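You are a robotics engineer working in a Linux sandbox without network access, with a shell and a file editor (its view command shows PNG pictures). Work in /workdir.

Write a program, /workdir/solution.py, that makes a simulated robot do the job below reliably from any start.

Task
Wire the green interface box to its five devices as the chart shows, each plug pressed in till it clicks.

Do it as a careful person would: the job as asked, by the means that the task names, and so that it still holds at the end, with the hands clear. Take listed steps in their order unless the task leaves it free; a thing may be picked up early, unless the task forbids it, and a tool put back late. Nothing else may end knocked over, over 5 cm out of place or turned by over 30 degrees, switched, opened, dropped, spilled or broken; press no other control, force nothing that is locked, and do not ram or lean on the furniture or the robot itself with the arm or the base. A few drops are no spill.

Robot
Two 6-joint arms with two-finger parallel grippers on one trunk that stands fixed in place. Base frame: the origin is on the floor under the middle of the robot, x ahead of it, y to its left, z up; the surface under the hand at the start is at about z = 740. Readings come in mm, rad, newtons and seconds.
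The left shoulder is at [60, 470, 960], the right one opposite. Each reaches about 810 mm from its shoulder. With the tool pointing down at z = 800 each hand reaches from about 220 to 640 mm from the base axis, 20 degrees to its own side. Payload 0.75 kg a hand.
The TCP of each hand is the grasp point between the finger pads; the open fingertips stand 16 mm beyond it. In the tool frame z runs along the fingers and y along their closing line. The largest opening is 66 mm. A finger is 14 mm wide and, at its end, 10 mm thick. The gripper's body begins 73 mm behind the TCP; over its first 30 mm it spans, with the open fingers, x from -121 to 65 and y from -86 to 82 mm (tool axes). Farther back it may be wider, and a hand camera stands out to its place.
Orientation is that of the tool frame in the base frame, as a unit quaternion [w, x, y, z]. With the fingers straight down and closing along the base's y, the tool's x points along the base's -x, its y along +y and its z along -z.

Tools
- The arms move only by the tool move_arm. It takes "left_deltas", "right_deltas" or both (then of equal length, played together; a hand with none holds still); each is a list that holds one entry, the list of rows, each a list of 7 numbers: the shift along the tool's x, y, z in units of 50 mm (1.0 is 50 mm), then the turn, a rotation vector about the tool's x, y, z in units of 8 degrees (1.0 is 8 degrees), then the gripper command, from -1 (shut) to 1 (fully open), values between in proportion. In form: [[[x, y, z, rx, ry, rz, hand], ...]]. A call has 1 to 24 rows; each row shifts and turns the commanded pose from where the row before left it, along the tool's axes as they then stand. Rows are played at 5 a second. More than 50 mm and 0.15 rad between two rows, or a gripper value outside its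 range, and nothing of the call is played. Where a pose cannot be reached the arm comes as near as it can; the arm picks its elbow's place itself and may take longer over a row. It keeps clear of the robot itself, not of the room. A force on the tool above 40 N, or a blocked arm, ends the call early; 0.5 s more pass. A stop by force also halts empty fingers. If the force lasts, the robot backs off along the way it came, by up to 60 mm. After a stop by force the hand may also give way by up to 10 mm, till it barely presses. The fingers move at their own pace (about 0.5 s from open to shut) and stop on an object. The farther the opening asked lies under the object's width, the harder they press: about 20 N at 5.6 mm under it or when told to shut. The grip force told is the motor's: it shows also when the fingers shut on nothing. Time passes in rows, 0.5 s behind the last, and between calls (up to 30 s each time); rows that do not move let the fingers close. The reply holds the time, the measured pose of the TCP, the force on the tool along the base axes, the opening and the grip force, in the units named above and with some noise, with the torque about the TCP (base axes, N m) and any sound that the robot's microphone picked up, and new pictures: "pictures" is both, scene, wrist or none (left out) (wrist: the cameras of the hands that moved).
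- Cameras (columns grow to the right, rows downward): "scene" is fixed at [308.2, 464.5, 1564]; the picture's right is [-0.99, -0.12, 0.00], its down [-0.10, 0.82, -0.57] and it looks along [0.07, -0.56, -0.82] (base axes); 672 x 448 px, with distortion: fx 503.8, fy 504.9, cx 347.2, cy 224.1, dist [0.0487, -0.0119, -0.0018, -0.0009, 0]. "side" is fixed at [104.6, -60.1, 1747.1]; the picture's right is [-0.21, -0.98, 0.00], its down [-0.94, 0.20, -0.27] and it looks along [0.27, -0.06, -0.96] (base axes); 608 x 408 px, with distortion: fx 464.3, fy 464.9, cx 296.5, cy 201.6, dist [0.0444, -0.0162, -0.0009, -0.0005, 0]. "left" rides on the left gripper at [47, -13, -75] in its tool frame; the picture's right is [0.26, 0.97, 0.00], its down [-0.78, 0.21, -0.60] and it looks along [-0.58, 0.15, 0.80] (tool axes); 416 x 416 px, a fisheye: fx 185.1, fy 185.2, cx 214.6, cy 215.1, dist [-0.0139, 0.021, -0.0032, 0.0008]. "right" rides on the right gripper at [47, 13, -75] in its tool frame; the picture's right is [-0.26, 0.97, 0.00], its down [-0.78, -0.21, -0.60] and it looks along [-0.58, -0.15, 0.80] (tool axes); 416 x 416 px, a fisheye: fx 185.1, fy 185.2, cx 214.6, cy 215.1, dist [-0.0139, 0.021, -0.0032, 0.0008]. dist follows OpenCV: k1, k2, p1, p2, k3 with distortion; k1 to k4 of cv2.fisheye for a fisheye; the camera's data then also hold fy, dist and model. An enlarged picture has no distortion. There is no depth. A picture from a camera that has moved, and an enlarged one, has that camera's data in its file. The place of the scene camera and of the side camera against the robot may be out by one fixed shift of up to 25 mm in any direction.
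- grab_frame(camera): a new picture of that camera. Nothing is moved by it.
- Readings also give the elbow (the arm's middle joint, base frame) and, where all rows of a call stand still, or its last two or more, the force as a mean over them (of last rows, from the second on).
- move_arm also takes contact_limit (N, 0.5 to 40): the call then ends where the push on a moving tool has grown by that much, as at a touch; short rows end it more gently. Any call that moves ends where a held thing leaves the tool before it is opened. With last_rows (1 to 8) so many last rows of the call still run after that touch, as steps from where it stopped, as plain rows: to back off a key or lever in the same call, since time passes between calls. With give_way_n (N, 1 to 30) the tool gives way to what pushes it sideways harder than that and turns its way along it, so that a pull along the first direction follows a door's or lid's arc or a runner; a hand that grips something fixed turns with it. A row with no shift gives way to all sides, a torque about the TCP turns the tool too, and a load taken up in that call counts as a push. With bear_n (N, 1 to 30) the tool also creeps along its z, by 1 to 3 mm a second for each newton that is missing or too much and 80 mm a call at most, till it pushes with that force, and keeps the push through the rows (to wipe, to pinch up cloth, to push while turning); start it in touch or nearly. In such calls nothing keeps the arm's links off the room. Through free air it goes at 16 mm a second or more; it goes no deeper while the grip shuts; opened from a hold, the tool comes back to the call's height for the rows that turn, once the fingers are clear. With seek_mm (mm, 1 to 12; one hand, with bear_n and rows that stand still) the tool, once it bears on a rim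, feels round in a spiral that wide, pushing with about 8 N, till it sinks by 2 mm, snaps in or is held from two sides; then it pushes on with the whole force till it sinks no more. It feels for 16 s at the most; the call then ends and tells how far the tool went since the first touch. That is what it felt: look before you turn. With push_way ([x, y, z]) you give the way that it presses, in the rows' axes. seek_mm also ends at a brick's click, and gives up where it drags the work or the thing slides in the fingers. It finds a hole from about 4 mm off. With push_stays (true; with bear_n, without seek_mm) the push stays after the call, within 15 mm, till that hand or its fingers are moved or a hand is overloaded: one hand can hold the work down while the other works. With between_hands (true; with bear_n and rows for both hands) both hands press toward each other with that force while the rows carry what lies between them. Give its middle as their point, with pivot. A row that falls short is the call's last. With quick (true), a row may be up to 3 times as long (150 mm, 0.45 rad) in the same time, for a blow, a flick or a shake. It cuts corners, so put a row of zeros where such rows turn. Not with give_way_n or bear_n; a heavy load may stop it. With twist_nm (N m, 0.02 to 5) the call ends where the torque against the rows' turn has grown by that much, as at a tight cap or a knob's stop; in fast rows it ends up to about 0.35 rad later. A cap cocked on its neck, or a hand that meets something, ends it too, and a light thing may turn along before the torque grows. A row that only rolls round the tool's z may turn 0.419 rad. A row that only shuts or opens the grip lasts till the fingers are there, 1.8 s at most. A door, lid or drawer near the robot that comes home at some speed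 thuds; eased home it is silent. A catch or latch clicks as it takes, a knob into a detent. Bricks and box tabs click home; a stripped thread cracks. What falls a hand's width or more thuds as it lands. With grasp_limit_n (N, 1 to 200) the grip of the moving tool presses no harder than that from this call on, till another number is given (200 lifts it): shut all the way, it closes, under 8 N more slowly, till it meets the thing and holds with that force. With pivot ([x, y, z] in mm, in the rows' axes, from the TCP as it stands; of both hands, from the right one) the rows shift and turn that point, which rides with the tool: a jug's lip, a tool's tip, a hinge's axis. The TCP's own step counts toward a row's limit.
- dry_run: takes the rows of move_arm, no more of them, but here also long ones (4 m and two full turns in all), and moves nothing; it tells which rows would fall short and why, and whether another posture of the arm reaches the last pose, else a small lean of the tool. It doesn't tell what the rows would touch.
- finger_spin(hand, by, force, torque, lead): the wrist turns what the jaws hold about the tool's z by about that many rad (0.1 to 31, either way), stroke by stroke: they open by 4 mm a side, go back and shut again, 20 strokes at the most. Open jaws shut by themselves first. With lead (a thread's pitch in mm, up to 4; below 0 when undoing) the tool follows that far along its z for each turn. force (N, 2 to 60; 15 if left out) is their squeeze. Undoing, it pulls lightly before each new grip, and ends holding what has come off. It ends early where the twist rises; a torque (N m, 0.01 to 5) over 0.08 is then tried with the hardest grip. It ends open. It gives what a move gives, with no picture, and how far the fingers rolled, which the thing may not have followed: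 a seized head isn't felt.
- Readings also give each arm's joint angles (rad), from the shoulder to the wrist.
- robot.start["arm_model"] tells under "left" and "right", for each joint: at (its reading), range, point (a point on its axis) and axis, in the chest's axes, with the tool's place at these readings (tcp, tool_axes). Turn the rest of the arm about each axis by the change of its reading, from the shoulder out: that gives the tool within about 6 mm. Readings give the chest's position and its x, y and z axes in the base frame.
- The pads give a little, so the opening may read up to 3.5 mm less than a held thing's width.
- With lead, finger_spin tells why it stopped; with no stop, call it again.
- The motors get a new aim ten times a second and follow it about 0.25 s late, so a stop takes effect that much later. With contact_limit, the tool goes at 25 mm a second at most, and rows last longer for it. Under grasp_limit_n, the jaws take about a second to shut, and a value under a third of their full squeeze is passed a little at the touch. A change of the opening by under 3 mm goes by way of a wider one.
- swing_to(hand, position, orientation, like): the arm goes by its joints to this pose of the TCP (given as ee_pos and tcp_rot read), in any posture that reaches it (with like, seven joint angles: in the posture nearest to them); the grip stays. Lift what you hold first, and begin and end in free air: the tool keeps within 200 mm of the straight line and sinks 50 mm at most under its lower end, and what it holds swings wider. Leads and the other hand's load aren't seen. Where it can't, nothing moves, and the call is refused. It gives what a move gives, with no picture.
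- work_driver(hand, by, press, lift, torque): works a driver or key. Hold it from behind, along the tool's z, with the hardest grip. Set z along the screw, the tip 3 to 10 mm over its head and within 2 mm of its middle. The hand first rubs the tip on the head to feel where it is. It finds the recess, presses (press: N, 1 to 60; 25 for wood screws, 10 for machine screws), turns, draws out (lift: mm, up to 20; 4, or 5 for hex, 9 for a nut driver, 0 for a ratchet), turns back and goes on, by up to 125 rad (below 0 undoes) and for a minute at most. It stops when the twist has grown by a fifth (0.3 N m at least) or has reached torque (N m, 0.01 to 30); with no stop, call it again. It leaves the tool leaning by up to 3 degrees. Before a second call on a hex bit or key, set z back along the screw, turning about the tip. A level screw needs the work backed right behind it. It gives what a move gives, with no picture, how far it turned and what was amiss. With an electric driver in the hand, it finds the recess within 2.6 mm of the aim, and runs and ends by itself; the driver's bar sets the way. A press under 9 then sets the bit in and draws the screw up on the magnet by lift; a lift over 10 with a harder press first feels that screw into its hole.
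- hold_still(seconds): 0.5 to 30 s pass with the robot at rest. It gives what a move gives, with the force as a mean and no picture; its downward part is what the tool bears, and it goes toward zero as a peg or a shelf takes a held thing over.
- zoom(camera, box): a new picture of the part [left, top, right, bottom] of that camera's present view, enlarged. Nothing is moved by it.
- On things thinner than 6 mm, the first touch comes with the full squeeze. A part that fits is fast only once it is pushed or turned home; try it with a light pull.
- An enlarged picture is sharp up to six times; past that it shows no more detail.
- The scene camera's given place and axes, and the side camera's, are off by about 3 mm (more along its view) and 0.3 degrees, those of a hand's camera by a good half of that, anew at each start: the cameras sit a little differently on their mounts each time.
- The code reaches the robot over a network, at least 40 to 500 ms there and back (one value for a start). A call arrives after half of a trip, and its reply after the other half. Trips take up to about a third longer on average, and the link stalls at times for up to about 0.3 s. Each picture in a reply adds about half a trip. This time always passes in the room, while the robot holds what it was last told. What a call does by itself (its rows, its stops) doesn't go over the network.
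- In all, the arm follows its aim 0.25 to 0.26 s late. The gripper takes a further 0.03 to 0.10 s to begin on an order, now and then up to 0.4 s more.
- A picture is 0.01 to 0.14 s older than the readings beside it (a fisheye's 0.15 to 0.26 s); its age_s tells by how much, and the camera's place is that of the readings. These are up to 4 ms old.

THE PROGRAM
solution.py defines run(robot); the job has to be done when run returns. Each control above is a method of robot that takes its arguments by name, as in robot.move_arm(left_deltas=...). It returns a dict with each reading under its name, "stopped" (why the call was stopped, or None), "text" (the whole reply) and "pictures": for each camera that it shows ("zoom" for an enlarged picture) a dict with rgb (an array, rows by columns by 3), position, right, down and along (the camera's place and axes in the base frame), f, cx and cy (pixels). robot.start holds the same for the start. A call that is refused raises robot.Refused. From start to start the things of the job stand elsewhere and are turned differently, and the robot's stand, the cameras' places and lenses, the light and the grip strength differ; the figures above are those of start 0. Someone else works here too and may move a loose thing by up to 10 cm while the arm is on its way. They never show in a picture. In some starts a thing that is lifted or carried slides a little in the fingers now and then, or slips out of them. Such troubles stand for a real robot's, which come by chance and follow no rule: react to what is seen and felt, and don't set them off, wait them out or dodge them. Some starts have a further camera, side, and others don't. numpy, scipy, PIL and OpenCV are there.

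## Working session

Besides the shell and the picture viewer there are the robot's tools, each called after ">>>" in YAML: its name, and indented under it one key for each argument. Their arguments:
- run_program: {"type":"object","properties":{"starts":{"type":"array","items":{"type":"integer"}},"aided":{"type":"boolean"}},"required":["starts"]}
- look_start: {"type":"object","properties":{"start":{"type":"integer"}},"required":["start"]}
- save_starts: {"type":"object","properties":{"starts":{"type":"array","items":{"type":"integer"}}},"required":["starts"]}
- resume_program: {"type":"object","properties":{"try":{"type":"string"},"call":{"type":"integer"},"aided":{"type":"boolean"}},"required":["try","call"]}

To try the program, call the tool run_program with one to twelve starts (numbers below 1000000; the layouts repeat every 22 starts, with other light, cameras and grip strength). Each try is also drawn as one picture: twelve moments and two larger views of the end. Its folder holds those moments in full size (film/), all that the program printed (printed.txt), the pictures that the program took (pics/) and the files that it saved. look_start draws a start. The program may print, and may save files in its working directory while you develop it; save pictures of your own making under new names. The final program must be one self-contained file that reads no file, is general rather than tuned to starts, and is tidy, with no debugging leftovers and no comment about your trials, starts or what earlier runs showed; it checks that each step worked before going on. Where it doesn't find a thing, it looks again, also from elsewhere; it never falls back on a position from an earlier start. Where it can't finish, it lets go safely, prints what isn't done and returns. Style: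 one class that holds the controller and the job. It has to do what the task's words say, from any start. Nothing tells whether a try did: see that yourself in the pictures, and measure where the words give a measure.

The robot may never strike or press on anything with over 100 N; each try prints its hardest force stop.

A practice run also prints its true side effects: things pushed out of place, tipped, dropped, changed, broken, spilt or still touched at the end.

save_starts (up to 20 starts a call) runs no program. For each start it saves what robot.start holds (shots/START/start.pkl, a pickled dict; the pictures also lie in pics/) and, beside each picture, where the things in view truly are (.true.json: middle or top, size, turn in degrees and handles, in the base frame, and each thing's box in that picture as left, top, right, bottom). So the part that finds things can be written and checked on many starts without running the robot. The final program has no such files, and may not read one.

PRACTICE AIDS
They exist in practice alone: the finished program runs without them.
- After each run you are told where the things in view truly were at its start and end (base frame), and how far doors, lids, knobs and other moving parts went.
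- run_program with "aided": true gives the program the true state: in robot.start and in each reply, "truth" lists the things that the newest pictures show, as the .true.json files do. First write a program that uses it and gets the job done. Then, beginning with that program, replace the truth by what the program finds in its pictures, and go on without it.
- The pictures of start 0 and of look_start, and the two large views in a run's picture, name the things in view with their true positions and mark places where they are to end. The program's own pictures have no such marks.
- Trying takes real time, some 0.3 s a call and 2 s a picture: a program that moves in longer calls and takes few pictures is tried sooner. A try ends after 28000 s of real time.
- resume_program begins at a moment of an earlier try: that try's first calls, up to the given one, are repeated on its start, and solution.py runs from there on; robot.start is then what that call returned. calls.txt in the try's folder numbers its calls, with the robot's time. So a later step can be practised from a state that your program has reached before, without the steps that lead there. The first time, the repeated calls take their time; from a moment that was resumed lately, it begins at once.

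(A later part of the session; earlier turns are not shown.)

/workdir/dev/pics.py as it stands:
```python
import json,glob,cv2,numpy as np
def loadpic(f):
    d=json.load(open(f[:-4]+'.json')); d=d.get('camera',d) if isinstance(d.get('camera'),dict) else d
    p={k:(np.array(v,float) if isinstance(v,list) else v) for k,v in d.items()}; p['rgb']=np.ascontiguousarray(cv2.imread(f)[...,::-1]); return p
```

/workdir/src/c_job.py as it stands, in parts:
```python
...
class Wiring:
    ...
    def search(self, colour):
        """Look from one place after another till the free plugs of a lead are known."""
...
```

```bash
cd /workdir; sed -n 1,330p src/c_job.py
```

```text
# ---------------------------------------------------------------- the controller and the job

class Wiring:
    """Drives the two arms and wires the box. A step that fails raises RuntimeError and is tried again."""

    def __init__(self, robot):
        self.robot = robot
        self.state = robot.start
        self.aim = {hand: self.read_pose(hand) for hand in SIDE}
        self.opening = dict.fromkeys(SIDE, 66.0)
        self.lens = {hand: robot.start['pictures'][hand] for hand in SIDE}
        self.mount = {hand: inv(self.read_pose(hand)) @ camera_pose(self.lens[hand]) for hand in SIDE}
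        self.zero = {hand: np.zeros(6) for hand in SIDE}        # true joint angles less their readings
        self.way = {hand: np.ones(6) for hand in SIDE}          # each joint's last direction
        self.lag = {hand: np.zeros(6) for hand in SIDE}         # and how far it then trailed its command
        self.bias = {hand: [] for hand in SIDE}                 # how far off its hole an entered nose seemed
        self.hand = None        # the hand at work; the other one is parked
        self.sockets = {}       # name -> place
        self.leads = {}         # colour -> (port, device)
        self.loose = {}         # colour -> [(score, tip, direction)] as last seen
        self.last_seen = {}     # colour -> where to begin looking for its free plug
        self.plugged = {}       # socket name -> colour
        self.setbacks = {}      # colour -> failed steps
        self.misses = []        # grasps that failed: (tip, hand, tilt, lean)
        self.tried = []         # approaches that were used: (socket name, yaw)
        self.front = 0.0        # x up to which the bench is known to reach toward the robot
        self.held = None        # (tip, axis) of the plug in the working hand, in tool axes
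        self.clicked = False

    # ------------------------------------------------------------ readings and pictures

    def call(self, control, **arguments):
        try:
            reply = getattr(self.robot, control)(**arguments)
        except self.robot.Refused as refusal:
            raise RuntimeError(f'{control} was refused: {refusal}') from refusal
        if 'left_ee_pos' in reply:
            self.state = reply
        self.clicked |= any(sound in line for line in reply['text'].splitlines() if 'heard' in line
                            for sound in ('snap', 'click'))
        return reply

    def read_pose(self, hand):
        w, x, y, z = self.state[f'{hand}_tcp_rot']
        return pose(Rotation.from_quat([x, y, z, w]).as_matrix(), self.state[f'{hand}_ee_pos'])

    def joints(self, hand, read=None):
        """The true joint angles that go with a pose as the robot reads it, by default the present one."""
        read = self.read_pose(hand) if read is None else read
        return posture_near(hand, read, np.delete(self.state[f'{hand}_joint angles'], 2)) + self.zero[hand]

    def tool(self):
        return forward(self.hand, self.joints(self.hand))

    def width(self):
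        return self.state[f'{self.hand}_gripper_width']

    def take(self, control, **arguments):
        """A picture from the working hand, with the joint angles at which it was taken."""
        hand = self.hand
        picture, = self.call(control, camera=hand, **arguments)['pictures'].values()
        q = self.joints(hand, camera_pose(picture) @ inv(self.mount[hand]))
        return dict(taken_from(picture, forward(hand, q) @ self.mount[hand]), hand=hand, joints=q)

    def zoom(self, point, radius):
        """An enlarged picture of what lies round a point."""
        view = taken_from(self.lens[self.hand], self.tool() @ self.mount[self.hand])
        half = int(np.clip(view['f'] * radius / norm(point - view['position']), 34, 80))
        size = np.array(view['rgb'].shape[1::-1])
        column, row = np.clip(project(view, point), half, size - 1 - half).astype(int).tolist()
        return self.take('zoom', box=[column - half, row - half, column + half, row + half])

    # ------------------------------------------------------------ moving

    def reach(self, hand, tools):
        """The postures along a short way, their least leeway to the joints' stops, and the wrist's least bend."""
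        first = postures(hand, tools[0])[0]
        stages = np.array([posture_near(hand, tool, first) for tool in tools])
        read = stages - self.zero[hand]
        room = min((read - JOINT_LOW).min(), (JOINT_HIGH - read).min(), read[:, 2].min() - 0.4, 1.6 - abs(stages - first).max())
        return stages, room, read[:, 4].min()

    def move(self, control, **arguments):
        stopped = self.call(control, **arguments)['stopped']
        if stopped:
            self.aim[self.hand] = self.read_pose(self.hand)
            raise RuntimeError(f'the {self.hand} arm was stopped: {stopped}')

    def play(self, commands, rest=0):
        """Lead the working arm's command through the given postures, a row each."""
        hand, rows = self.hand, []
        grip = float(self.opening[hand] / 33 - 1)
        for q in commands:
            goal = forward(hand, q - self.zero[hand])
            step = inv(self.aim[hand]) @ goal
            turn = rotation_vector(step[:3, :3])
            count = int(max(norm(step[:3, 3]) / 45, norm(turn) / 0.14)) + 1
            for i in range(count):
                shift = rotation(turn * i / count).T @ step[:3, 3] / count
                rows.append([*(shift / 50).tolist(), *(turn / count / (8 * DEG)).tolist(), grip])
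            self.aim[hand] = goal
        rows += [[0, 0, 0, 0, 0, 0, grip]] * rest
        for first in range(0, len(rows), 24):
            self.move('move_arm', **{f'{hand}_deltas': [rows[first:first + 24]]})

    def fingers(self, opening):
        self.opening[self.hand] = opening
        self.play([], rest=3)

    def command(self):
        return self.joints(self.hand, self.aim[self.hand])

    def note_lag(self, before, want):
        """Note how far the joints that went the way they should trail their command."""
        hand, q = self.hand, self.joints(self.hand)
        moved = (q - before) * want * LEVER > 0.6
        self.way[hand] = np.where(moved, want, self.way[hand])
        self.lag[hand] = np.where(moved, self.command() - q, self.lag[hand])

    def use(self, hand):
        """Make this the working hand, with the other one parked."""
        if hand != self.hand:
            self.hand = next(name for name in SIDE if name != hand)
            self.park()
            self.hand = hand

    def park(self):
        self.swing(self.view_posture([270, 440 * SIDE[self.hand], 1070], 30))

    def swing(self, q):
        """Go through free air to a posture."""
        before, read = self.joints(self.hand), q - self.zero[self.hand]
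        goal = forward(self.hand, read)
        x, y, z, w = Rotation.from_matrix(goal[:3, :3]).as_quat().tolist()
        self.move('swing_to', hand=self.hand, position=goal[:3, 3].tolist(), orientation=[w, x, y, z],
                  like=np.insert(read, 2, 0).tolist())
        self.aim[self.hand] = goal
        self.note_lag(before, np.sign(q - before) * (abs(q - before) > 0.04))

    def carry(self, end):
        """Take a plug to a posture. Between lying and upright it is tilted in the plane of its lead."""
        start = self.joints(self.hand)
        lying, upright = sorted((forward(self.hand, q) for q in (start, end)), key=lambda tool: tool[2, 2])
        middle = np.maximum((lying[:3, 3] + upright[:3, 3]) / 2, [0, -np.inf, BENCH + 140])
        turn = (yaw_of(upright) - yaw_of(lying) + np.pi) % (2 * np.pi) - np.pi
        for share in (0.2, 0.45, 0.7) if upright[2, 2] - lying[2, 2] > 0.2 else ():
            (via,), room, bend = self.reach(self.hand, [pose(facing(yaw_of(lying) + share * turn, 32 * DEG), middle)])
            if room > 0.1 and bend > 0.3 and abs(via - (start + end) / 2).max() < 1.7:
                self.swing_in_stages(via)
                break
        self.swing_in_stages(end)

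    def swing_in_stages(self, end):
        """Swing so that the wrist takes the straight way round."""
        start = self.joints(self.hand)
        count = int(abs(end - start).max() / 0.9) + 1
        for share in np.arange(1, count + 1) / count:
            self.swing(start + (end - start) * share)

    def steer(self, goal, pace=15.0, touching=False):
        """Bring the tool to a pose, leading each joint by what its friction swallows."""
        hand, q, here = self.hand, self.joints(self.hand), self.tool()
        step, lag = posture_near(hand, goal, q) - q, self.command() - q
        reverses = np.sign(step) != self.way[hand]
        want = np.sign(step) * (abs(step) * LEVER > np.where(reverses, 0.6, 0.15))
        needed = self.lag[hand] + reverses * want * DEAD_BAND
        lead = lag + 0.85 * want * np.maximum(want * (needed - lag), 0)
        turn, shift = rotation_vector(here[:3, :3].T @ goal[:3, :3]), goal[:3, 3] - here[:3, 3]
        count = int(max(norm(shift) / pace, norm(turn) / 0.08)) + 1
        path = [q]
        for share in np.arange(1, count + 1) / count:
            path.append(posture_near(hand, pose(here[:3, :3] @ rotation(turn * share), here[:3, 3] + share * shift), path[-1]))
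        self.play([posture + lead for posture in path[1:]])
        if not touching:
            self.note_lag(q, want)

    def relax(self):
        """Take back whatever the arm presses with."""
        hand = self.hand
        self.play([self.joints(hand) + self.lag[hand] - 0.5 * self.way[hand] * DEAD_BAND])

    def view_posture(self, eye, ahead):
        """The posture with the camera at `eye` and the bench `ahead` of it clear of the fingers."""
        hand = self.hand
        axes = facing(0, np.arctan2(eye[2] - BENCH - 30, ahead) + 3 * DEG) @ about_z(15 * DEG * SIDE[hand])
        tool = pose(axes, eye - axes @ self.mount[hand][:3, 3])
        return postures(hand, tool)[0]

    # ------------------------------------------------------------ looking about

    def look(self, x, y, ahead):
        self.use('left' if y > 0 else 'right')
        self.swing(self.view_posture([x, y, 1035], ahead))
        return self.take('grab_frame')

    @staticmethod
    def sockets_in(picture):
        return find_sockets(picture, np.array([530, picture['position'][1], BENCH + 55]), (120, 330))

    @staticmethod
    def plugs_in(picture, colours):
        return find_plugs(picture, colours, np.array([370, picture['position'][1], BENCH + BODY_RADIUS]), (210, 300))

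    def calibrate(self, pictures):
        """Find the joints' zero errors that make all pictures agree on where things lie."""
        marks = []
        for picture in pictures:
            marks.append({name: point for name, (_, point) in self.sockets_in(picture).items()})
            for colour, plugs in self.plugs_in(picture, list(TINT)).items():
                marks[-1].update({(colour, direction[1] > 0): tip - GRIP_AT * direction
                                  for score, tip, direction in plugs[::-1] if score > 0.55})

        def cameras(x):
            zero = dict(zip(SIDE, x.reshape(2, 6) * ZERO_ERROR))
            return [forward(p['hand'], p['joints'] + zero[p['hand']]) @ self.mount[p['hand']] for p in pictures]

        def misfit(x):
            spots = {}
            for picture, camera, seen in zip(pictures, cameras(x), marks):
                change = camera @ inv(camera_pose(picture))
                for name, point in seen.items():
                    spots.setdefault(name, []).append(onto_level(camera[:3, 3], place(change, point), point[2])[:2])
            gaps = [(a - b) / 3 for group in spots.values() for i, a in enumerate(group) for b in group[:i]]
            return np.concatenate([x, *gaps])

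        x = np.zeros(12)
        for loss in ('soft_l1', 'cauchy'):
            x = least_squares(misfit, x, loss=loss).x
        self.zero = dict(zip(SIDE, x.reshape(2, 6) * ZERO_ERROR))
        return [taken_from(picture, camera) for picture, camera in zip(pictures, cameras(x))]

    def survey(self):
        """Look over the bench with both hands and note the sockets and the plugs."""
        views = ((350, 60, 190), (370, 270, 170), (310, 290, 40), (300, 110, 60))
        pictures = self.calibrate([self.look(x, y * side, ahead) for side in (1, -1) for x, y, ahead in views])
        for picture in pictures:
            self.note_plugs(picture, list(TINT))
        self.front = min([plug[1][0] for plugs in self.loose.values() for plug in plugs] + [330])
        merits, more = {}, [(400, 380), (330, 170), (330, -170), (400, -400), (410, -80)]
        while pictures or (more and len(self.sockets) < len(SOCKET_HEIGHT)):
            picture = pictures.pop() if pictures else self.look(*more.pop(), 150)
            found = self.sockets_in(picture)
            for name, (score, point) in found.items():
                middle = found['port 3'][1] if name in PORTS else point
                merit = (0.5 if name in PORTS else min(score, 0.5)) - norm(middle - picture['position']) / 1000
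                if merit > merits.get(name, -9):
                    merits[name], self.sockets[name] = merit, point

    def read_chart(self):
        self.leads = {'red': ('port 1', 'crash sensor'), 'yellow': ('port 2', 'gas valve'),
                      'blue': ('port 3', 'wire sensor'), 'black': ('port 4', 'warning lamp'),
                      'green': ('port 5', 'flow switch')}

    def free_ends(self, colour):
        return [name for name in self.leads[colour] if name not in self.plugged]

    def row_x(self):
        return np.median([point[0] for point in self.sockets.values()])

    def note_plugs(self, picture, colours, least=0.45):
        """Update the loose plugs from a picture of the bench."""
        eye = picture['position']
        for colour, plugs in self.plugs_in(picture, colours).items():
            seated = [self.sockets[name] + 25 * UP for name in self.plugged if self.plugged[name] == colour]
            fresh = [(score - norm(tip - eye) / 2000, tip, direction) for score, tip, direction in plugs if score > least
                     and all(angle_between(tip - 30 * direction - eye, point - eye) > 5 * DEG for point in seated)]
            merged = []
            for plug in sorted(fresh + self.loose.get(colour, []), key=lambda plug: -plug[0]):
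                if all(norm(plug[1] - other[1]) > 80 for other in merged):
                    merged.append(plug)
            self.loose[colour] = merged[:2 - len(seated)]

    def search(self, colour):
        """Look from one place after another till the free plugs of a lead are known."""
        near = self.last_seen.get(colour, 0.0)
        spots = [np.clip(abs(near), 90, 430) * np.sign(near or 1), *sorted((280, -280, 90, -90, 430, -430), key=lambda y: abs(y - near))]
        for least, back, ahead in ((0.45, 235, 40), (0.3, 160, 70)):
            for y in spots:
                if len(self.loose[colour]) >= len(self.free_ends(colour)):
                    return
                self.note_plugs(self.look(self.row_x() - back, y, ahead), [colour], least)
            if self.loose[colour]:
                return
        raise RuntimeError(f'no {colour} plug is in sight')

    # ------------------------------------------------------------ planning

    def clearance(self, tool):
        """The least gap between the gripper's body and the bench or the things on it."""
        posts = []
        for name, point in self.sockets.items():
            posts.append((point[0] - 11, point[1], 44, point[2]) if name in PORTS else (*point[:2], 28, point[2]))
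            if name == 'warning lamp':
                posts.append((point[0] + 40, point[1], 22, point[2] + 50))
            if name in self.plugged:
                posts.append((*point[:2], 8, point[2] + 90))
        posts, points = np.array(posts), place(tool, HAND_OUTLINE)
        beside = norm(points[:, None, :2] - posts[:, :2], axis=2) - posts[:, 2]
        return min(np.maximum(beside, points[:, None, 2] - posts[:, 3]).min(), points[:, 2].min() - BENCH)

    @staticmethod
    def grasp_pose(tip, direction, tilt, lean=0.0):
        """The fingers astride a lying plug, slanted toward its tip, their ends level with its underside."""
        axes = facing(np.arctan2(-direction[1], -direction[0]), np.pi / 2 + tilt)
        axes = rotation(lean * unit(flat(direction))) @ axes
        return pose(axes, tip - GRIP_AT * direction - 10.5 * axes[:, 2])

    def grasps(self, hand, tip, direction, tilts):
        """Ways to take a plug that have not failed there, best first: (cost, tilt, lean, posture above it)."""
        out, missed = [], [miss[2:] for miss in self.misses if miss[1] == hand and norm(miss[0] - tip) < 25]
        for tilt in np.array(tilts) * DEG:
            for lean in (0, 8 * DEG, -8 * DEG):
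                tool = self.grasp_pose(tip, direction, tilt, lean)
                stages, room, bend = self.reach(hand, (tool, shifted(tool, 110 * UP), shifted(tool, -110 * tool[:3, 2])))
                gap, failures = self.clearance(tool), sum(abs(tilt - miss[0]) < 7 * DEG for miss in missed)
                if room > 0.03 and bend > 0.12 and gap > 4 and failures < 3:
                    cost = (4 * abs(lean) + 3 * abs(tilt - 27 * DEG) + 2 * ramp(gap, 20, 0) + ramp(room, 0.2, 0)
                            + ramp(bend, 0.4, 0.1) + 2 * missed.count((tilt, lean)))
                    out.append((cost, tilt, lean, stages[-1]))
        return sorted(out, key=lambda way: way[0])

    @staticmethod
    def over_socket(point, normal, yaw, held, height):
        """The tool's pose with the held plug's tip `height` over a socket and its axis in line."""
        tip, axis = held
        axes = facing(yaw, np.arctan2(axis[2], axis[0]))
        axes = align(axes @ axis, -normal) @ axes
        return pose(axes, point + height * normal - axes @ tip)

    def approaches(self, hand, name, held):
```

```bash
cd /workdir; sed -n 330,640p src/c_job.py; cat src/z_dev.py
```

```text
    def approaches(self, hand, name, held):
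        """Ways to come at a socket, best first: (cost, yaw, posture in front of it)."""
        out, point = [], self.sockets[name]
        for yaw in np.arange(-40, 41, 8) * DEG:
            tool = self.over_socket(point, UP, yaw, held, -NOSE_END)
            stages, room, bend = self.reach(hand, (tool, shifted(tool, 45 * UP), shifted(tool, -70 * tool[:3, 2]),
                                                   shifted(tool, 62 * UP - 28 * heading(yaw))))
            gap = self.clearance(tool)
            if room > 0.1 and bend > 0.2 and gap > 0:
                cost = (2 * yaw ** 2 + 2 * ramp(gap, 20, 0) + ramp(room, 0.4, 0.1) + 2 * ramp(bend, 0.55, 0.2)
                        + 2 * sum(name == tried and abs(yaw - other) < 10 * DEG for tried, other in self.tried))
                out.append((cost, yaw, stages[-1]))
        return sorted(out, key=lambda way: way[0])

    def carry_cost(self, hand, start, end):
        """A long turn twists the lead; a low path sweeps over things."""
        path = [forward(hand, start + (end - start) * share) for share in np.linspace(0, 1, 7)]
        turn = sum(norm(rotation_vector(a[:3, :3].T @ b[:3, :3])) for a, b in zip(path, path[1:]))
        return 0.8 * turn + 0.1 * abs(end - start).sum() + 3 * ramp(min(map(self.clearance, path)), 30, 0)

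    def plan(self, tip, direction, name):
        """The best way to take a plug straight to a socket: (cost, hand, grasp). No way costs 15."""
        options = [(15, None, None)]
        for hand in SIDE:
            grasps = self.grasps(hand, tip, direction, (27, 21))[:4]
            options += [(grasp[0] + approach[0] + self.carry_cost(hand, grasp[-1], approach[-1]), hand, grasp)
                        for approach in (self.approaches(hand, name, USUAL_HOLD)[:5] if grasps else []) for grasp in grasps]
        return min(options, key=lambda option: option[0])

    def choose_end(self, colour):
        """Which of a lead's plugs goes into which socket next, so that the other end is left well placed."""
        options, ends, plugs = [], self.free_ends(colour), self.loose[colour]
        for plug in plugs:
            for name in ends:
                total = self.plan(*plug[1:], name)[0] + norm(plug[1] - self.sockets[name]) / 150 + 0.5 * (name not in PORTS)
                for other, last in zip([p for p in plugs if p is not plug], [n for n in ends if n != name]):
                    away = flat(other[1] - self.sockets[name])
                    drag = max(norm(away) - 420, 0) - max(360 - norm(away), 0)
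                    total += (self.plan(other[1] - drag * unit(away), unit(unit(away) + 0.3 * other[2]), last)[0]
                              + norm(other[1] - self.sockets[last]) / 150 + abs(drag) / 70)
                options.append((total, plug, name))
        return min(options, key=lambda option: option[0])[1:]

    def resting_place(self, colour, name, hand, start, held):
        """Where a hand can lay a plug so that it can be taken to its socket: (cost, posture above, pose)."""
        anchor = next((self.sockets[end] for end in self.leads[colour] if end in self.plugged), None)
        if anchor is None:
            anchor = next((plug[1] for plug in self.loose[colour]), np.array([self.row_x(), 0, 0]))
        others = [tip - GRIP_AT * direction for plugs in self.loose.values() for _, tip, direction in plugs]
        here, spots = forward(hand, start)[:3, 3], []
        for x in np.arange(self.front, self.row_x() - 120, 30):
            for y in np.arange(-420, 421, 40):
                spot = np.array([x, y, BENCH + BODY_RADIUS])
                crowding = sum(ramp(norm(spot - other), 90, 40) for other in others)
                spots.append((abs(norm(flat(spot - anchor)) - 350) / 25 + 3 * crowding + norm(spot - here) / 200, spot))
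        options = [(99, None, None)]
        for cost, spot in sorted(spots, key=lambda spot: spot[0])[:24]:
            direction = unit(flat(spot - anchor))
            tip = spot + GRIP_AT * direction
            axes = self.grasp_pose(tip, direction, np.clip(np.arctan2(held[1][2], held[1][0]), -0.3, 0.55))[:3, :3]
            tool = pose(axes, tip - axes @ held[0])
            stages, room, bend = self.reach(hand, (tool, shifted(tool, -70 * axes[:, 2]), shifted(tool, 90 * UP)))
            if room > 0.03 and bend > 0.12 and self.clearance(tool) > 4:
                options.append((cost + self.carry_cost(hand, start, stages[-1]) + self.plan(tip, direction, name)[0],
                                stages[-1], tool))
        return min(options, key=lambda option: option[0])

    # ------------------------------------------------------------ taking a plug and laying it down

    def pick(self, hand, colour, plug, grasp):
        _, tilt, lean, above = grasp
        _, tip, direction = plug
        self.use(hand)
        self.swing(above)
        self.fingers(24)
        near = find_plugs(self.take('grab_frame'), [colour], tip - GRIP_AT * direction, (130, 130), 1.2)[colour]
        near = [other for other in near if other[0] > 0.25 and norm(other[1] - tip) < 40 and other[2] @ direction > 0.9]
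        if not near:
            raise RuntimeError(f'the {colour} plug is no longer where it was seen')
        _, tip, direction = near[0]
        spread = (2.5, 10, 5, 4)
        for back in (55, 20, None):
            tip, direction, quality = fit_plug(self.zoom(tip - 24 * direction, 40), colour, tip, direction, spread)
            if quality < 0.25:
                raise RuntimeError(f'the {colour} plug is not seen clearly')
            goal, spread = self.grasp_pose(tip, direction, tilt, lean), (2, 4, 3, 2)
            if back:
                self.steer(shifted(goal, -back * goal[:3, 2]))
        self.misses.append((tip, hand, tilt, lean))
        for back, most in ((6, 6), (-1.5, 7.5)):
            self.steer(shifted(goal, -back * goal[:3, 2]), pace=5 if back > 0 else 2.5, touching=True)
            tool = self.tool()
            if (goal[:3, 3] - tool[:3, 3]) @ goal[:3, 2] - back > most:
                raise RuntimeError(f'something bars the way to the {colour} plug')
        self.fingers(0)
        self.held = place(inv(tool), tip) * [1, 0, 1], unit(tool[:3, :3].T @ direction * [1, 0, 1])
        self.steer(shifted(self.tool(), 40 * UP), pace=10)
        self.inspect(colour, (2.5, 3, 5, 2))
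        self.misses.pop()
        self.steer(shifted(self.tool(), 70 * UP), pace=20)

    def gripping(self):
        return self.opening[self.hand] == 0 and 10 < self.width() < 17

    def inspect(self, colour, spread):
        self.measure_held(self.zoom(place(self.tool(), self.held[0] - 20 * self.held[1]), 34), colour, spread)

    def measure_held(self, picture, colour, spread, visible=None):
        """Measure the plug in the fingers, searching wider if it has slid."""
        if not self.gripping():
            raise RuntimeError(f'the {colour} plug is not in the fingers')
        tool, fits = forward(self.hand, picture['joints']), []
        for trial in (spread, (5, 4, 10, 2.5)):
            fits.append(fit_plug(picture, colour, place(tool, self.held[0]), tool[:3, :3] @ self.held[1], trial, visible))
            if fits[-1][2] > 0.45:
                break
        tip, axis, quality = max(fits, key=lambda fit: fit[2])
        if quality < 0.25:
            raise RuntimeError(f'the {colour} plug is not seen in the fingers')
        self.held = place(inv(tool), tip), tool[:3, :3].T @ axis

    def lay_down(self, colour, name):
        _, above, tool = self.resting_place(colour, name, self.hand, self.joints(self.hand), self.held)
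        if above is None:
            raise RuntimeError(f'there is no place to lay the {colour} plug')
        self.carry(above)
        self.steer(shifted(tool, 12 * UP))
        self.steer(shifted(tool, -1.5 * UP), pace=3, touching=True)
        self.last_seen[colour] = tool[1, 3]
        self.let_go()

    def let_go(self):
        self.held = None
        self.fingers(27)
        tool = self.tool()
        self.steer(shifted(tool, -30 * tool[:3, 2]), pace=8)
        self.steer(shifted(tool, -90 * tool[:3, 2] + 30 * UP), pace=20)

    # ------------------------------------------------------------ plugging it in

    def locate(self, name):
        """The socket's place and axis as the working hand sees them."""
        row = {other: self.sockets[other] for other in (PORTS if name in PORTS else [name])}
        for spot in [*find_socket_again(self.take('grab_frame'), name, row, self.plugged), self.sockets[name]]:
            point, normal, quality = fit_ring(self.zoom(spot, 28), spot, UP, (3.5, 6, 1.5, 1.5))
            if quality > 0.33:
                return point, normal
        raise RuntimeError(f'{name} is not seen clearly')

    def gauge(self, colour, point, normal, slack=1.0):
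        """Measure plug and socket in one picture. Gives the socket's place and axis."""
        top, bottom = place(self.tool(), self.held[0] - 45 * self.held[1]), point - 10 * normal
        picture = self.zoom((top + bottom) / 2, 0.5 * norm(top - bottom) + 2)
        self.measure_held(picture, colour, (1.5, 1.5, 2.5, 1), lambda points: (points - point) @ normal > 0.5)
        tool = forward(self.hand, picture['joints'])
        tip, axis = place(tool, self.held[0]), tool[:3, :3] @ self.held[1]
        found, turned, quality = fit_ring(picture, point, normal, (slack, 1.5 * slack, 1.0, 1.0),
                                          lambda points: ~behind_plug(points, picture['position'], tip, axis))
        return (found, unit(turned + normal)) if quality > 0.25 else (point, normal)

    def tip_offset(self, point, normal, back=0.0):
        """The held plug, `back` from its tip, against the socket: (offset from its axis, height)."""
        offset = place(self.tool(), self.held[0] - back * self.held[1]) - point
        bias = np.sum(self.bias[self.hand], 0) / (len(self.bias[self.hand]) + 0.3)
        return across(offset, normal) - bias, offset @ normal

    def check_hold(self, colour):
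        tip, axis = self.held
        if not (14 * DEG < np.arctan2(axis[2], axis[0]) < 50 * DEG and 23 < (tip - [0, 0, 10.5]) @ axis < 45):
            raise RuntimeError(f'the {colour} plug sits badly in the fingers')

    def insert(self, colour, name):
        self.check_hold(colour)
        ways, start = self.approaches(self.hand, name, self.held), self.joints(self.hand)
        if not ways:
            raise RuntimeError(f'{name} cannot be reached with the plug held so')
        _, yaw, posture = min(ways, key=lambda way: way[0] + self.carry_cost(self.hand, start, way[2]))
        self.tried.append((name, yaw))
        self.carry(posture)
        self.last_seen[colour] = self.sockets[name][1]
        point, normal = self.locate(name)
        self.steer(self.over_socket(point, normal, yaw, self.held, 27))
        point, normal = self.gauge(colour, point, normal, 2.5)
        for ahead in (0, 1.2, -1.2, 0, 2.2, -2.2):
            self.check_hold(colour)
            self.steer(self.over_socket(point, normal, yaw, self.held, 12), pace=8)
            point, normal = self.lower(colour, *self.gauge(colour, point, normal, 1.5), ahead * heading(yaw))
            if self.press(colour, point, normal, ahead * heading(yaw)):
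                self.plugged[name] = colour
                self.let_go()
                return
            self.steer(shifted(self.tool(), (16 - self.tip_offset(point, normal)[1]) * normal), pace=6)
            point, normal = self.gauge(colour, point, normal, 1.5)
        raise RuntimeError(f'the {colour} plug does not go into {name}')

    def lower(self, colour, point, normal, trial):
        """Bring the nose down to the mouth of the hole, centring it step by step."""
        for step in range(6):
            offset, height = self.tip_offset(point, normal)
            miss = norm(offset - trial)
            if height < 1.8 or (height < 6 and miss < 0.7 + 0.15 * step):
                break
            drop = max(0.6 * (height - 3), 0.7)
            self.steer(shifted(self.tool(), trial - offset - drop * normal), pace=3)
            point, normal = self.gauge(colour, point, normal)
        offset, height = self.tip_offset(point, normal)
        self.steer(shifted(self.tool(), trial - offset - (height + 2) * normal), pace=2, touching=True)
        return point, normal

    def press(self, colour, point, normal, trial):
        """Press along the socket's axis, a few newtons at a time. Tells whether the plug clicked home."""
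        travel = jacobian(self.hand, self.joints(self.hand))
        compliance = travel @ (travel / STIFFNESS).T
        self.clicked = False
        for step in range(14):
            offset, _ = self.tip_offset(point, normal, min(11 * step, GRIP_AT))
            force = -2.2 * normal - 0.7 * np.linalg.solve(compliance, offset - trial)
            self.play([self.command() + travel.T @ force / STIFFNESS])
            if self.clicked:
                break
            if step in (2, 4):
                point, normal = self.gauge(colour, point, normal)
                offset = place(self.tool(), self.held[0]) - point
                if offset @ normal < -1.2:
                    trial = self.tip_offset(point, normal)[0]
                elif step == 4 or offset @ normal > 0.2:
                    break
        point, normal = self.gauge(colour, point, normal)
        offset = place(self.tool(), self.held[0]) - point
        seated = self.clicked and offset @ normal < -7 and norm(across(offset, normal)) < 4
        if seated:
            self.bias[self.hand].append(0.8 * across(offset, normal))
        self.relax()
        return seated

    # ------------------------------------------------------------ the job

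    def connect(self, colour):
        """Put the next free plug of a lead into its socket, or lay it where that can be done."""
        self.search(colour)
        plug, name = self.choose_end(colour)
        _, hand, grasp = self.plan(*plug[1:], name)
        self.loose[colour] = [other for other in self.loose[colour] if other is not plug]
        self.last_seen[colour] = plug[1][1]
        if hand is None:
            ways = [(grasp[0] + self.resting_place(colour, name, hand, grasp[-1], USUAL_HOLD)[0], hand, grasp)
                    for hand in SIDE for grasp in self.grasps(hand, *plug[1:], (27, 18, 9, 0, -9))[:1]]
            if not ways:
                raise RuntimeError(f'no hand can take the {colour} plug')
            _, hand, grasp = min(ways, key=lambda way: way[0])
            self.pick(hand, colour, plug, grasp)
            raise RuntimeError(f'the {colour} plug has to be laid elsewhere first')
        self.pick(hand, colour, plug, grasp)
        self.insert(colour, name)
        self.last_seen[colour] = next((other[1][1] for other in self.loose[colour]), 0.0)
        self.loose[colour] = []

    def recover(self, colour):
        """After a setback: lay down what the hand holds and get it clear."""
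        for attempt in range(3):
            try:
                self.relax()
                if attempt < 2 and self.held is not None and self.gripping():
                    self.steer(shifted(self.tool(), max(BENCH + 150 - self.tool()[2, 3], 0) * UP), pace=10)
                    self.lay_down(colour, self.free_ends(colour)[-1])
                elif self.opening[self.hand] < 27:
                    self.let_go()
                return
            except RuntimeError:
                continue

    def next_lead(self):
        """A lead that is half plugged, else the one nearest the sockets; one that gives trouble waits."""
        def rank(colour):
            nearest = max([plug[1][0] for plug in self.loose[colour]] + [0])
            return -(self.setbacks[colour] // 4), -len(self.free_ends(colour)), nearest

        return max((colour for colour in self.leads if self.free_ends(colour) and self.setbacks[colour] < 12),
                   key=rank, default=None)

    def prepare(self):
        self.survey()
        self.read_chart()
        self.setbacks = dict.fromkeys(self.leads, 0)

    def wire(self):
        while colour := self.next_lead():
            try:
                self.connect(colour)
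            except RuntimeError:
                self.setbacks[colour] += 1
                self.recover(colour)
                self.loose[colour] = []
        self.park()


def run(robot):
    job = Wiring(robot)
    job.prepare()
    job.wire()


# ================= development wrapper =================
import pickle as _pk, time as _time, traceback as _tb, os as _os
np.set_printoptions(precision=1, suppress=True, linewidth=200)
_LOG = []; _N = [0, 0]; _OUT = open('dev.txt', 'w')
def say(*a): print(_N[0], *a, file=_OUT, flush=True)
def _wrap(name, show):
    f = globals()[name]
    def g(picture, *a, **k):
        r = f(picture, *a, **k); n = picture.get('n')
        args = [x for x in a if not callable(x)]
        _LOG.append((name, n, args, r, camera_pose(picture))); say('   ', name, f'#{n}', show(args, r)); return r
    globals()[name] = g
_wrap('fit_plug', lambda a, r: f'q{r[2]:.2f} at {r[0]} d{r[0]-a[1]} turn {angle_between(r[1],a[2])/DEG:.1f} pitch {np.arcsin(r[1][2])/DEG:.0f}')
_wrap('fit_ring', lambda a, r: f'q{r[2]:.2f} at {r[0]} d{r[0]-a[0]} n{r[1][:2]/DEG}')
_wrap('find_socket_again', lambda a, r: ' '.join(str((p-a[1][a[0]])[:2]) for p in r))
_wrap('find_plugs', lambda a, r: ' '.join(f'{c[:3]}{p[0]*100:.0f}({p[1][0]:.0f},{p[1][1]:.0f},{np.arctan2(p[2][1],p[2][0])/DEG:.0f})' for c in r for p in r[c]))
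_wrap('find_sockets', lambda a, r: ' '.join(f'{k[0]+k[-1]}{v[0]*100:.0f}({v[1][0]:.0f},{v[1][1]:.0f})' for k, v in r.items()))
class Dev(Wiring):
    def call(self, control, **k):
        _N[0] += 1; r = super().call(control, **k)
        for p in r.get('pictures', {}).values(): p['n'] = _N[1]; _N[1] += 1
        h = k.get('hand') or next((h for h in SIDE if h + '_deltas' in k), None)
        if h:
            extra = [l for l in r['text'].split('\n') if not l.startswith(('left', 'right', 'chest', 'clock'))]
            say(control[:4], h[0], 'p', self.tool()[:3, 3], 'F', np.round(r[h + '_contact_force']).astype(int).tolist(), 'w', r[h + '_gripper_width'], r['stopped'] or '', *extra)
            _LOG.append(('move', _N[0], h, {a: b for a, b in r.items() if a.startswith(h) or a == 'clock'}, self.aim[h].copy()))
        return r
    def steer(self, goal, **k):
        hand = self.hand; q = self.joints(hand); t = posture_near(hand, goal, q); way = self.way[hand].copy()
        super().steer(goal, **k); q1 = self.joints(hand); tip = self.held[0] if self.held else np.zeros(3)
        miss = place(self.tool(), tip) - place(goal, tip)
        _LOG.append(('steer', _N[0], hand, q, t, q1, self.command(), k, way, miss)); say('      miss', miss)
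    def gauge(self, colour, *a):
        r = super().gauge(colour, *a); ac, hh = self.tip_offset(*r); ax = self.tool()[:3, :3] @ self.held[1]
        say('      GAUGE across', ac[:2], f'h {hh:.1f} tilt', (np.cross(ax, -r[1]) / DEG)[:2], 'held', self.held[0], f'{np.arctan2(self.held[1][2], self.held[1][0])/DEG:.1f}'); return r
    def calibrate(self, p):
        r = super().calibrate(p); say('ZERO', self.zero['left'] / DEG, self.zero['right'] / DEG); return r
    def connect(self, colour):
        _pk.dump({k: v for k, v in self.__dict__.items() if k != 'robot'}, open(f'state_{_N[0]}.pkl', 'wb')); _pk.dump(_LOG, open('log.pkl', 'wb'))
        say('CONNECT', colour, f"t={self.state['clock']:.0f}")
        try: return super().connect(colour)
        except RuntimeError as e: say('SETBACK', e); raise
    def pick(self, hand, colour, plug, grasp):
        say('PICK', hand, colour, plug[1][:2], f'{np.arctan2(plug[2][1], plug[2][0])/DEG:.0f}', 'cost %.1f tilt %.0f lean %.0f' % (grasp[0], grasp[1] / DEG, grasp[2] / DEG), grasp[3]); super().pick(hand, colour, plug, grasp)
        say('PICKED', self.held[0], f'{np.arctan2(self.held[1][2], self.held[1][0])/DEG:.1f}', 'w', self.width())
    def press(self, *a):
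        r = super().press(*a); say('PRESSED', r); return r
    def lay_down(self, *a):
        say('LAY', *a); super().lay_down(*a)
    def insert(self, colour, name):
        say('INSERT', self.hand, colour, name); super().insert(colour, name)
        say('SEATED', name, 'bias', self.bias[self.hand][-1:])
def run(robot):
    t0 = _time.time()
    if RESUME:
        w = Dev(robot); w.__dict__.update(_pk.load(open(f'/workdir/runs/{RESUME[0]}/state_{RESUME[1]}.pkl', 'rb'))); _N[0] = RESUME[1]
    else: w = Dev(robot)
    try:
        if not RESUME: w.prepare()
        w.wire()
    except Exception as e:
        say('CRASH', _tb.format_exc()); print('FAILED', repr(e)[:150])
    finally:
        _pk.dump(_LOG, open('log.pkl', 'wb')); print(len(w.plugged), 'plugged; setbacks', sum(w.setbacks.values()), f'real {_time.time()-t0:.0f}s')
```

```bash
cd /workdir; cat dev/s.py dev/v.py dev/sol.py dev/ed.py; tail -40 solution.py; ls runs; ls runs/017_start9 | head -40
```

```text
import sys,glob,re
for d in sorted(sum((glob.glob(f'/workdir/runs/{a}*') for a in sys.argv[1:]),[])):
    print('==',d.split('/')[-1]); line=''; g=None; pre=None
    for l in open(d+'/dev.txt'):
        t=re.sub(r' +',' ',l.strip()).split(' ',2)
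        if len(t)<2: continue
        k=t[1]; rest=t[2] if len(t)>2 else ''
        if k=='ZERO': print(k,rest)
        elif k=='CONNECT':
            if line: print(line)
            line=f'{t[0]} {rest.split()[0]}'
        elif k=='PICK':
            m=re.match(r'(\w+) \w+ \[(.*?)\] (\S+) cost (\S+) tilt (\S+) lean (\S+)',rest); line+=f' {m[1][0]}({",".join(str(round(float(v))) for v in m[2].split())},{m[3]})'+(f't{m[5]}' if m[5]!='27' else '')+(f'l{m[6]}' if m[6]!='0' else '')
        elif k=='PICKED':
            m=re.match(r'\[(.*?)\] (\S+) w (\S+)',rest); v=[round(float(x)) for x in m[1].split()]; line+=f' hold{v[0]},{v[2]},{round(float(m[2]))}'+(f' w{m[3]}' if not 13.2<float(m[3])<14.4 else '')
        elif k=='INSERT': line+=' >'+rest.split(' ',2)[2]+' '
        elif k=='PRESSED': line+='+' if rest=='True' else 'x'
        elif k=='SETBACK': line+=' !'+rest.replace('the ','').replace('plug ','')[:60]
        elif k=='LAY': line+=' LAY'
        elif k in('CRASH','NOTE'): line+=' '+k+' '+(rest[:100] if k=='NOTE' else '')
    print(line)
# v.py cols size marks run n1 n2 ... [run n ...]
from sol import *; import sys
ims=[];lab=[]
for a in sys.argv[4:]:
    if '_' in a: r=Run(a.replace('_','_start')); continue
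    im=r.show(int(a),int(sys.argv[3]),1); k=int(sys.argv[2])/im.shape[1]; ims.append(r.show(int(a),int(sys.argv[3]),k)); lab.append(a)
mont(ims,int(sys.argv[1]),'/workdir/out/a.png',1,lab)
exec(''.join(open('/workdir/src/'+f).read() for f in ('a_geometry.py','b_vision.py','c_job.py')))
import pickle,json,glob,time
np.set_printoptions(precision=1,suppress=True,linewidth=200)
RIG={'gas valve':(544,343),'wire sensor':(544,256),'flow switch':(544,170),**{f'port {i+1}':(554,58-44*i) for i in range(5)},'crash sensor':(546,-252),'warning lamp':(532,-360)}
def offline(s,dx=0,dy=0):
    class R: start=pickle.load(open(f'/workdir/shots/{s}/start.pkl','rb'))
    w=Wiring(R); w.sockets={k:np.array([v[0]+dx,v[1]+dy,BENCH+SOCKET_HEIGHT[k]]) for k,v in RIG.items()}; return w
from pics import loadpic
from mont import mont
class Run:
    def __init__(s,pre):
        s.dir=sorted(glob.glob(f'/workdir/runs/{pre}')+glob.glob(f'/workdir/runs/{pre}_*'))[0]; s.files=[f for f in sorted(glob.glob(s.dir+'/pics/*.png'),key=lambda f:int(f.split('/')[-1].split('_')[0])) if '/000_' not in f]
        s.log=pickle.load(open(s.dir+'/log.pkl','rb'))
    def state(s,n):
        w=offline(0); w.__dict__.update(pickle.load(open(f'{s.dir}/state_{n}.pkl','rb'))); return w
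    def pic(s,n):
        p=loadpic(s.files[n]); C=[l[4] for l in s.log if l[0][:2]=='fi' and l[1]==n and len(l)>4]
        return taken_from(p,C[-1]) if C else p
    def show(s,n,marks=True,scale=1):
        p=s.pic(n); im=cv2.resize(p['rgb'][...,::-1],None,fx=scale,fy=scale,interpolation=cv2.INTER_CUBIC)
        for l in s.log:
            if marks and l[1]==n and l[0] in('fit_plug','fit_ring'):
                P=(plug_outline(*l[3][:2],p['position'],l[2][0]) if l[0]=='fit_plug' else ring_outline(*l[3][:2],p['position']))[0]
                for u in project(p,P): cv2.circle(im,tuple(int(v) for v in ((u+.5)*scale-.5)*16),14,(255,0,255) if l[0]=='fit_ring' else (0,255,255),-1,cv2.LINE_AA,4)
        return im
def edit(f,*pairs):
    f='/workdir/src/'+f; s=open(f).read()
    for a,b in zip(pairs[::2],pairs[1::2]):
        if isinstance(a,tuple):
            i=s.index(a[0]); j=s.index(a[1],i+1); s=s[:i]+b+s[j:]
        else:
            assert s.count(a)==1,(s.count(a),a); s=s.replace(a,b)
    open(f,'w').write(s)
        return max((colour for colour in self.leads if self.free_ends(colour) and self.setbacks[colour] < 12),
                   key=rank, default=None)

    def prepare(self):
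        self.survey()
        self.read_chart()
        self.setbacks = dict.fromkeys(self.leads, 0)

    def wire(self):
        while colour := self.next_lead():
            try:
                self.connect(colour)
            except RuntimeError:
                self.setbacks[colour] += 1
                self.recover(colour)
                self.loose[colour] = []
        self.park()


def run(robot):
    job = Wiring(robot)
    job.prepare()
    job.wire()

def run(robot):
    import re
    w=Wiring(robot); out=open('dry.txt','w')
    def rows(start,goals):
        R=[]
        for g in goals:
            st=inv(start)@g; R.append([*(st[:3,3]/50).tolist(),*(rotation_vector(st[:3,:3])/(8*DEG)).tolist(),-0.27]); start=g
        return R
    w.use('right'); w.fingers(24)
    for y in (-380,-100):
      for a in (-90,-135,180,-45,90,0):
        d=heading(a*DEG); w.swing(postures('right',shifted(w.grasp_pose(np.array([380,y,747.4]),d,0.2),150*UP))[0])
        for tilt,lean in ((27,0),(27,10),(27,-10),(27,20),(27,-20),(27,30),(27,-30),(0,0)):
            goals=[w.grasp_pose(np.array([x,y,747.4])+33*d,d,tilt*DEG,lean*DEG) for x in np.arange(350,158,-8)]
            r=robot.dry_run(right_deltas=[rows(w.aim['right'],goals)])
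            print(y,a,tilt,lean,repr(r['text']),file=out,flush=True)
002_start1
004_start0
005_start0
006_start0
007_start0
007_start1
008_start0
009_start0
010_start0
011_start0
011_start1
012_start0
013_start10
013_start11
013_start12
013_start13
013_start2
013_start3
013_start4
013_start5
013_start6
013_start7
013_start8
013_start9
014_start0
015_start6
016_start4
016_start6
017_start0
017_start4
017_start8
017_start9
018_start9
calls.txt
dev.txt
film
film.png
log.pkl
pics
printed.txt
solution.py
state_107.pkl
state_122.pkl
state_164.pkl
state_18.pkl
state_210.pkl
state_254.pkl
state_301.pkl
state_309.pkl
state_326.pkl
state_359.pkl
state_399.pkl
state_453.pkl
state_480.pkl
state_506.pkl
state_531.pkl
state_555.pkl
state_607.pkl
state_61.pkl
state_639.pkl
state_689.pkl
state_719.pkl
state_737.pkl
state_755.pkl
state_77.pkl
state_773.pkl
state_791.pkl
state_809.pkl
state_827.pkl
state_92.pkl
```

```bash
cd /workdir/dev; cat > dry.py <<'E'
from sol import *
import re,ast
rows=[]
for l in open('/workdir/runs/018_start9/dry.txt'):
    y,a,t,le,txt=l.split(' ',4); txt=ast.literal_eval(txt)
    m=re.search(r'\(row (\d+): (.*?);',txt)
    rows.append((int(y),int(a),int(t),int(le),int(m[1]) if m else 25,m[2] if m else ''))
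from itertools import groupby
for k,g in groupby(rows,key=lambda r:r[:2]):
    print(k,' '.join(f"t{r[2]}l{r[3]}:{350-8*(r[4]-2)}{'B' if 'body' in r[5] else ('' if not r[5] else '?')}" for r in g))
print(set(r[5] for r in rows))
E
python3 dry.py; python3 s.py 017; cat /workdir/runs/017_start9/printed.txt
```

```text
(-380, -90) t27l0:262B t27l10:278B t27l-10:246B t27l20:294B t27l-20:230B t27l30:310B t27l-30:206B t0l0:254B
(-380, -135) t27l0:222B t27l10:230B t27l-10:198B t27l20:238B t27l-20:190B t27l30:246B t27l-30:190B t0l0:254B
(-380, 180) t27l0:174B t27l10:174B t27l-10:174B t27l20:190B t27l-20:174B t27l30:190B t27l-30:182B t0l0:238B
(-380, -45) t27l0:302B t27l10:310B t27l-10:294B t27l20:318B t27l-20:286B t27l30:326B t27l-30:286B t0l0:254B
(-380, 90) t27l0:270B t27l10:246B t27l-10:286B t27l20:230B t27l-20:294B t27l30:206B t27l-30:310B t0l0:262B
(-380, 0) t27l0:350B t27l10:350B t27l-10:350B t27l20:358? t27l-20:350B t27l30:358? t27l-30:350B t0l0:270B
(-100, -90) t27l0:262B t27l10:278B t27l-10:246B t27l20:294B t27l-20:230B t27l30:310B t27l-30:358? t0l0:254B
(-100, -135) t27l0:222B t27l10:230B t27l-10:198B t27l20:238B t27l-20:198B t27l30:246B t27l-30:190B t0l0:254B
(-100, 180) t27l0:174B t27l10:174B t27l-10:174B t27l20:190B t27l-20:174B t27l30:358? t27l-30:182B t0l0:238B
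(-100, -45) t27l0:302B t27l10:310B t27l-10:294B t27l20:318B t27l-20:286B t27l30:326B t27l-30:278B t0l0:254B
(-100, 90) t27l0:270B t27l10:246B t27l-10:286B t27l20:230B t27l-20:358? t27l30:206B t27l-30:358? t0l0:262B
(-100, 0) t27l0:350B t27l10:350B t27l-10:350B t27l20:350B t27l-20:350B t27l30:358? t27l-30:350B t0l0:206B
{'joint 6 at its end (1 is at the shoulder)', "the arm can't take that pose from this posture", 'joint 2 at its end (1 is at the shoulder)', "the arm would meet the robot's body"}
== 017_start0
ZERO [ 0.1 0.6 -0.1 -2.7 -0.7 3.8] [-0.4 0.5 -0.8 1.6 0.3 2.8]
18 blue r(456,-423,-90) hold31,30,28 >port 3 +
60 blue l(427,182,120)t21l-8 hold31,22,22 >wire sensor +
108 red l(427,242,90) hold28,23,28 >port 1 +
148 red r(370,-460,-112) !something bars way to red plug
164 red r(370,-461,-112)t21 !something bars way to red plug
179 red r(371,-463,-112)l8 !something bars way to red plug
194 red r(374,-463,-112)t18 !right arm was stopped: stopped in row 6 (right hand): force 
210 yellow r(378,-420,-90) hold29,30,28 >port 2 +
256 yellow l(351,147,150)t9 hold31,13,9 !yellow has to be laid elsewhere first LAY
281 yellow l(262,148,150) hold27,28,35 >gas valve x+
349 green l(349,254,90) hold28,24,29 >flow switch +
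394 green r(391,-337,-120)t21l8 hold32,27,20 >port 5 +
446 black r(338,138,90) hold22,27,30 >port 4 +
494 black !no hand can take black plug
517 black !no hand can take black plug
538 black !no hand can take black plug
557 black !no hand can take black plug
578 red r(375,-468,-105)t9 hold34,19,10 !red has to be laid elsewhere first LAY
602 red r(402,-401,-75) hold29,30,28 >crash sensor +
649 black !no hand can take black plug
670 black !no hand can take black plug
693 black !no hand can take black plug
714 black !no hand can take black plug
733 black !no hand can take black plug
754 black !no hand can take black plug
773 black !no hand can take black plug
794 black !no hand can take black plug
== 017_start4
ZERO [ 0.1 0.4 -0.5 0.2 -1.6 0.5] [ 0.1 0.2 -0.2 -3.5 1.2 -0.6]
18 blue r(450,-363,-90) hold30,25,28 >port 3 x+
79 blue l(372,331,135) hold28,24,30 >wire sensor +
134 red l(403,292,90) hold29,24,28 >port 1 x+
195 red r(455,-388,-112)t21l8 hold30,23,22 >crash sensor +
250 yellow r(364,-448,-90) hold28,24,28 >port 2 +
293 yellow l(349,161,90) hold32,26,25 w13.2 >gas valve +
341 black r(337,-235,-90) hold28,24,28 >warning lamp +
389 black r(411,68,105)l-8 hold31,29,29 w13.2 >port 4 +
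434 green r(296,-324,-90) hold28,23,28 >port 5 +
479 green !no hand can take green plug
483 green l(469,282,98)t0 hold32,11,2 !green has to be laid elsewhere first LAY
512 green l(297,157,150) hold30,24,29 >flow switch +
== 017_start8
ZERO [-0.6 0.6 -0.9 1. -1.1 -0.1] [ 0.3 0.2 -0.6 -3. -1. 2.5]
18 blue r(456,-262,-90) hold31,30,28 >port 3 +
60 blue l(440,440,112)t21l-8 hold32,24,22 >wire sensor +
114 yellow r(453,-353,-75) hold31,31,29 >port 2 +
161 yellow l(364,192,90)t21 hold30,26,22 >gas valve +
209 red l(396,312,90) hold28,26,28 >port 1 +
249 red r(397,-275,-120) hold30,30,29 >crash sensor +
297 black l(352,278,90) hold30,27,28 >port 4 +
339 black r(346,-386,-142) hold30,29,29 >warning lamp +
391 green r(282,-256,-90) hold30,30,28 w13.2 >port 5 +
435 green l(290,280,142) hold28,26,28 >flow switch +
== 017_start9
ZERO [ 0.5 0.4 -0.5 -0.8 -1. 1.2] [-0.1 0.1 -0.4 0.4 -0.3 -2.9]
18 blue r(400,-426,-90) hold32,29,28 >port 3 +
61 blue l(326,176,135)t21l-8 !something bars way to blue plug
77 blue l(326,178,135)t21l-8 !something bars way to blue plug
92 blue l(326,178,135)t21l-8 !something bars way to blue plug
107 blue l(326,178,135)t9 !something bars way to blue plug
122 red r(355,80,90) hold22,30,30 >port 1 +
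164 red r(368,-463,-112) hold31,29,28 >crash sensor +
210 yellow r(324,-424,-90) hold30,28,27 >port 2 +
254 yellow l(343,140,82) hold29,30,28 >gas valve +
301 black r(336,-341,-105) !black is no longer where it was seen
309 green r(244,-406,-83) !something bars way to green plug
326 black l(283,272,165)t9 hold32,16,10 !black has to be laid elsewhere first LAY
359 black r(400,-112,-112)t9l8 hold33,19,10 !black has to be laid elsewhere first LAY
399 black r(264,-270,-135)t21 hold32,23,20 >port 4 +
453 black l(393,161,120)t9 hold32,15,10 !black has to be laid elsewhere first LAY
480 green r(245,-407,-83)t21 !something bars way to green plug
506 green r(245,-407,-83)l8 !something bars way to green plug
531 green l(189,164,105) !something bars way to green plug
555 blue l(346,253,135)t21l-8 hold31,25,22 w13.2 >wire sensor +
607 black r(228,75,172)t21l-8 hold31,28,22 >warning lamp  !right arm was stopped: stopped (right hand): arm was blocked LAY
639 black r(352,-339,-83)t21 hold31,26,28 >warning lamp +
689 green l(186,164,105)t21 !something bars way to green plug
719 green l(188,163,105)l-8 !swing_to was refused: it found no way there; nothing moved
737 green l(192,163,98)l-8 !swing_to was refused: it found no way there; nothing moved
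755 green l(188,164,105)l-8 !swing_to was refused: it found no way there; nothing moved
773 green l(192,164,98)l-8 !swing_to was refused: it found no way there; nothing moved
791 green l(188,164,105)l-8 !swing_to was refused: it found no way there; nothing moved
809 green l(188,164,105)l-8 !swing_to was refused: it found no way there; nothing moved
827 green l(188,164,105)l-8 !swing_to was refused: it found no way there; nothing moved
8 plugged; setbacks 21 real 1838s
```

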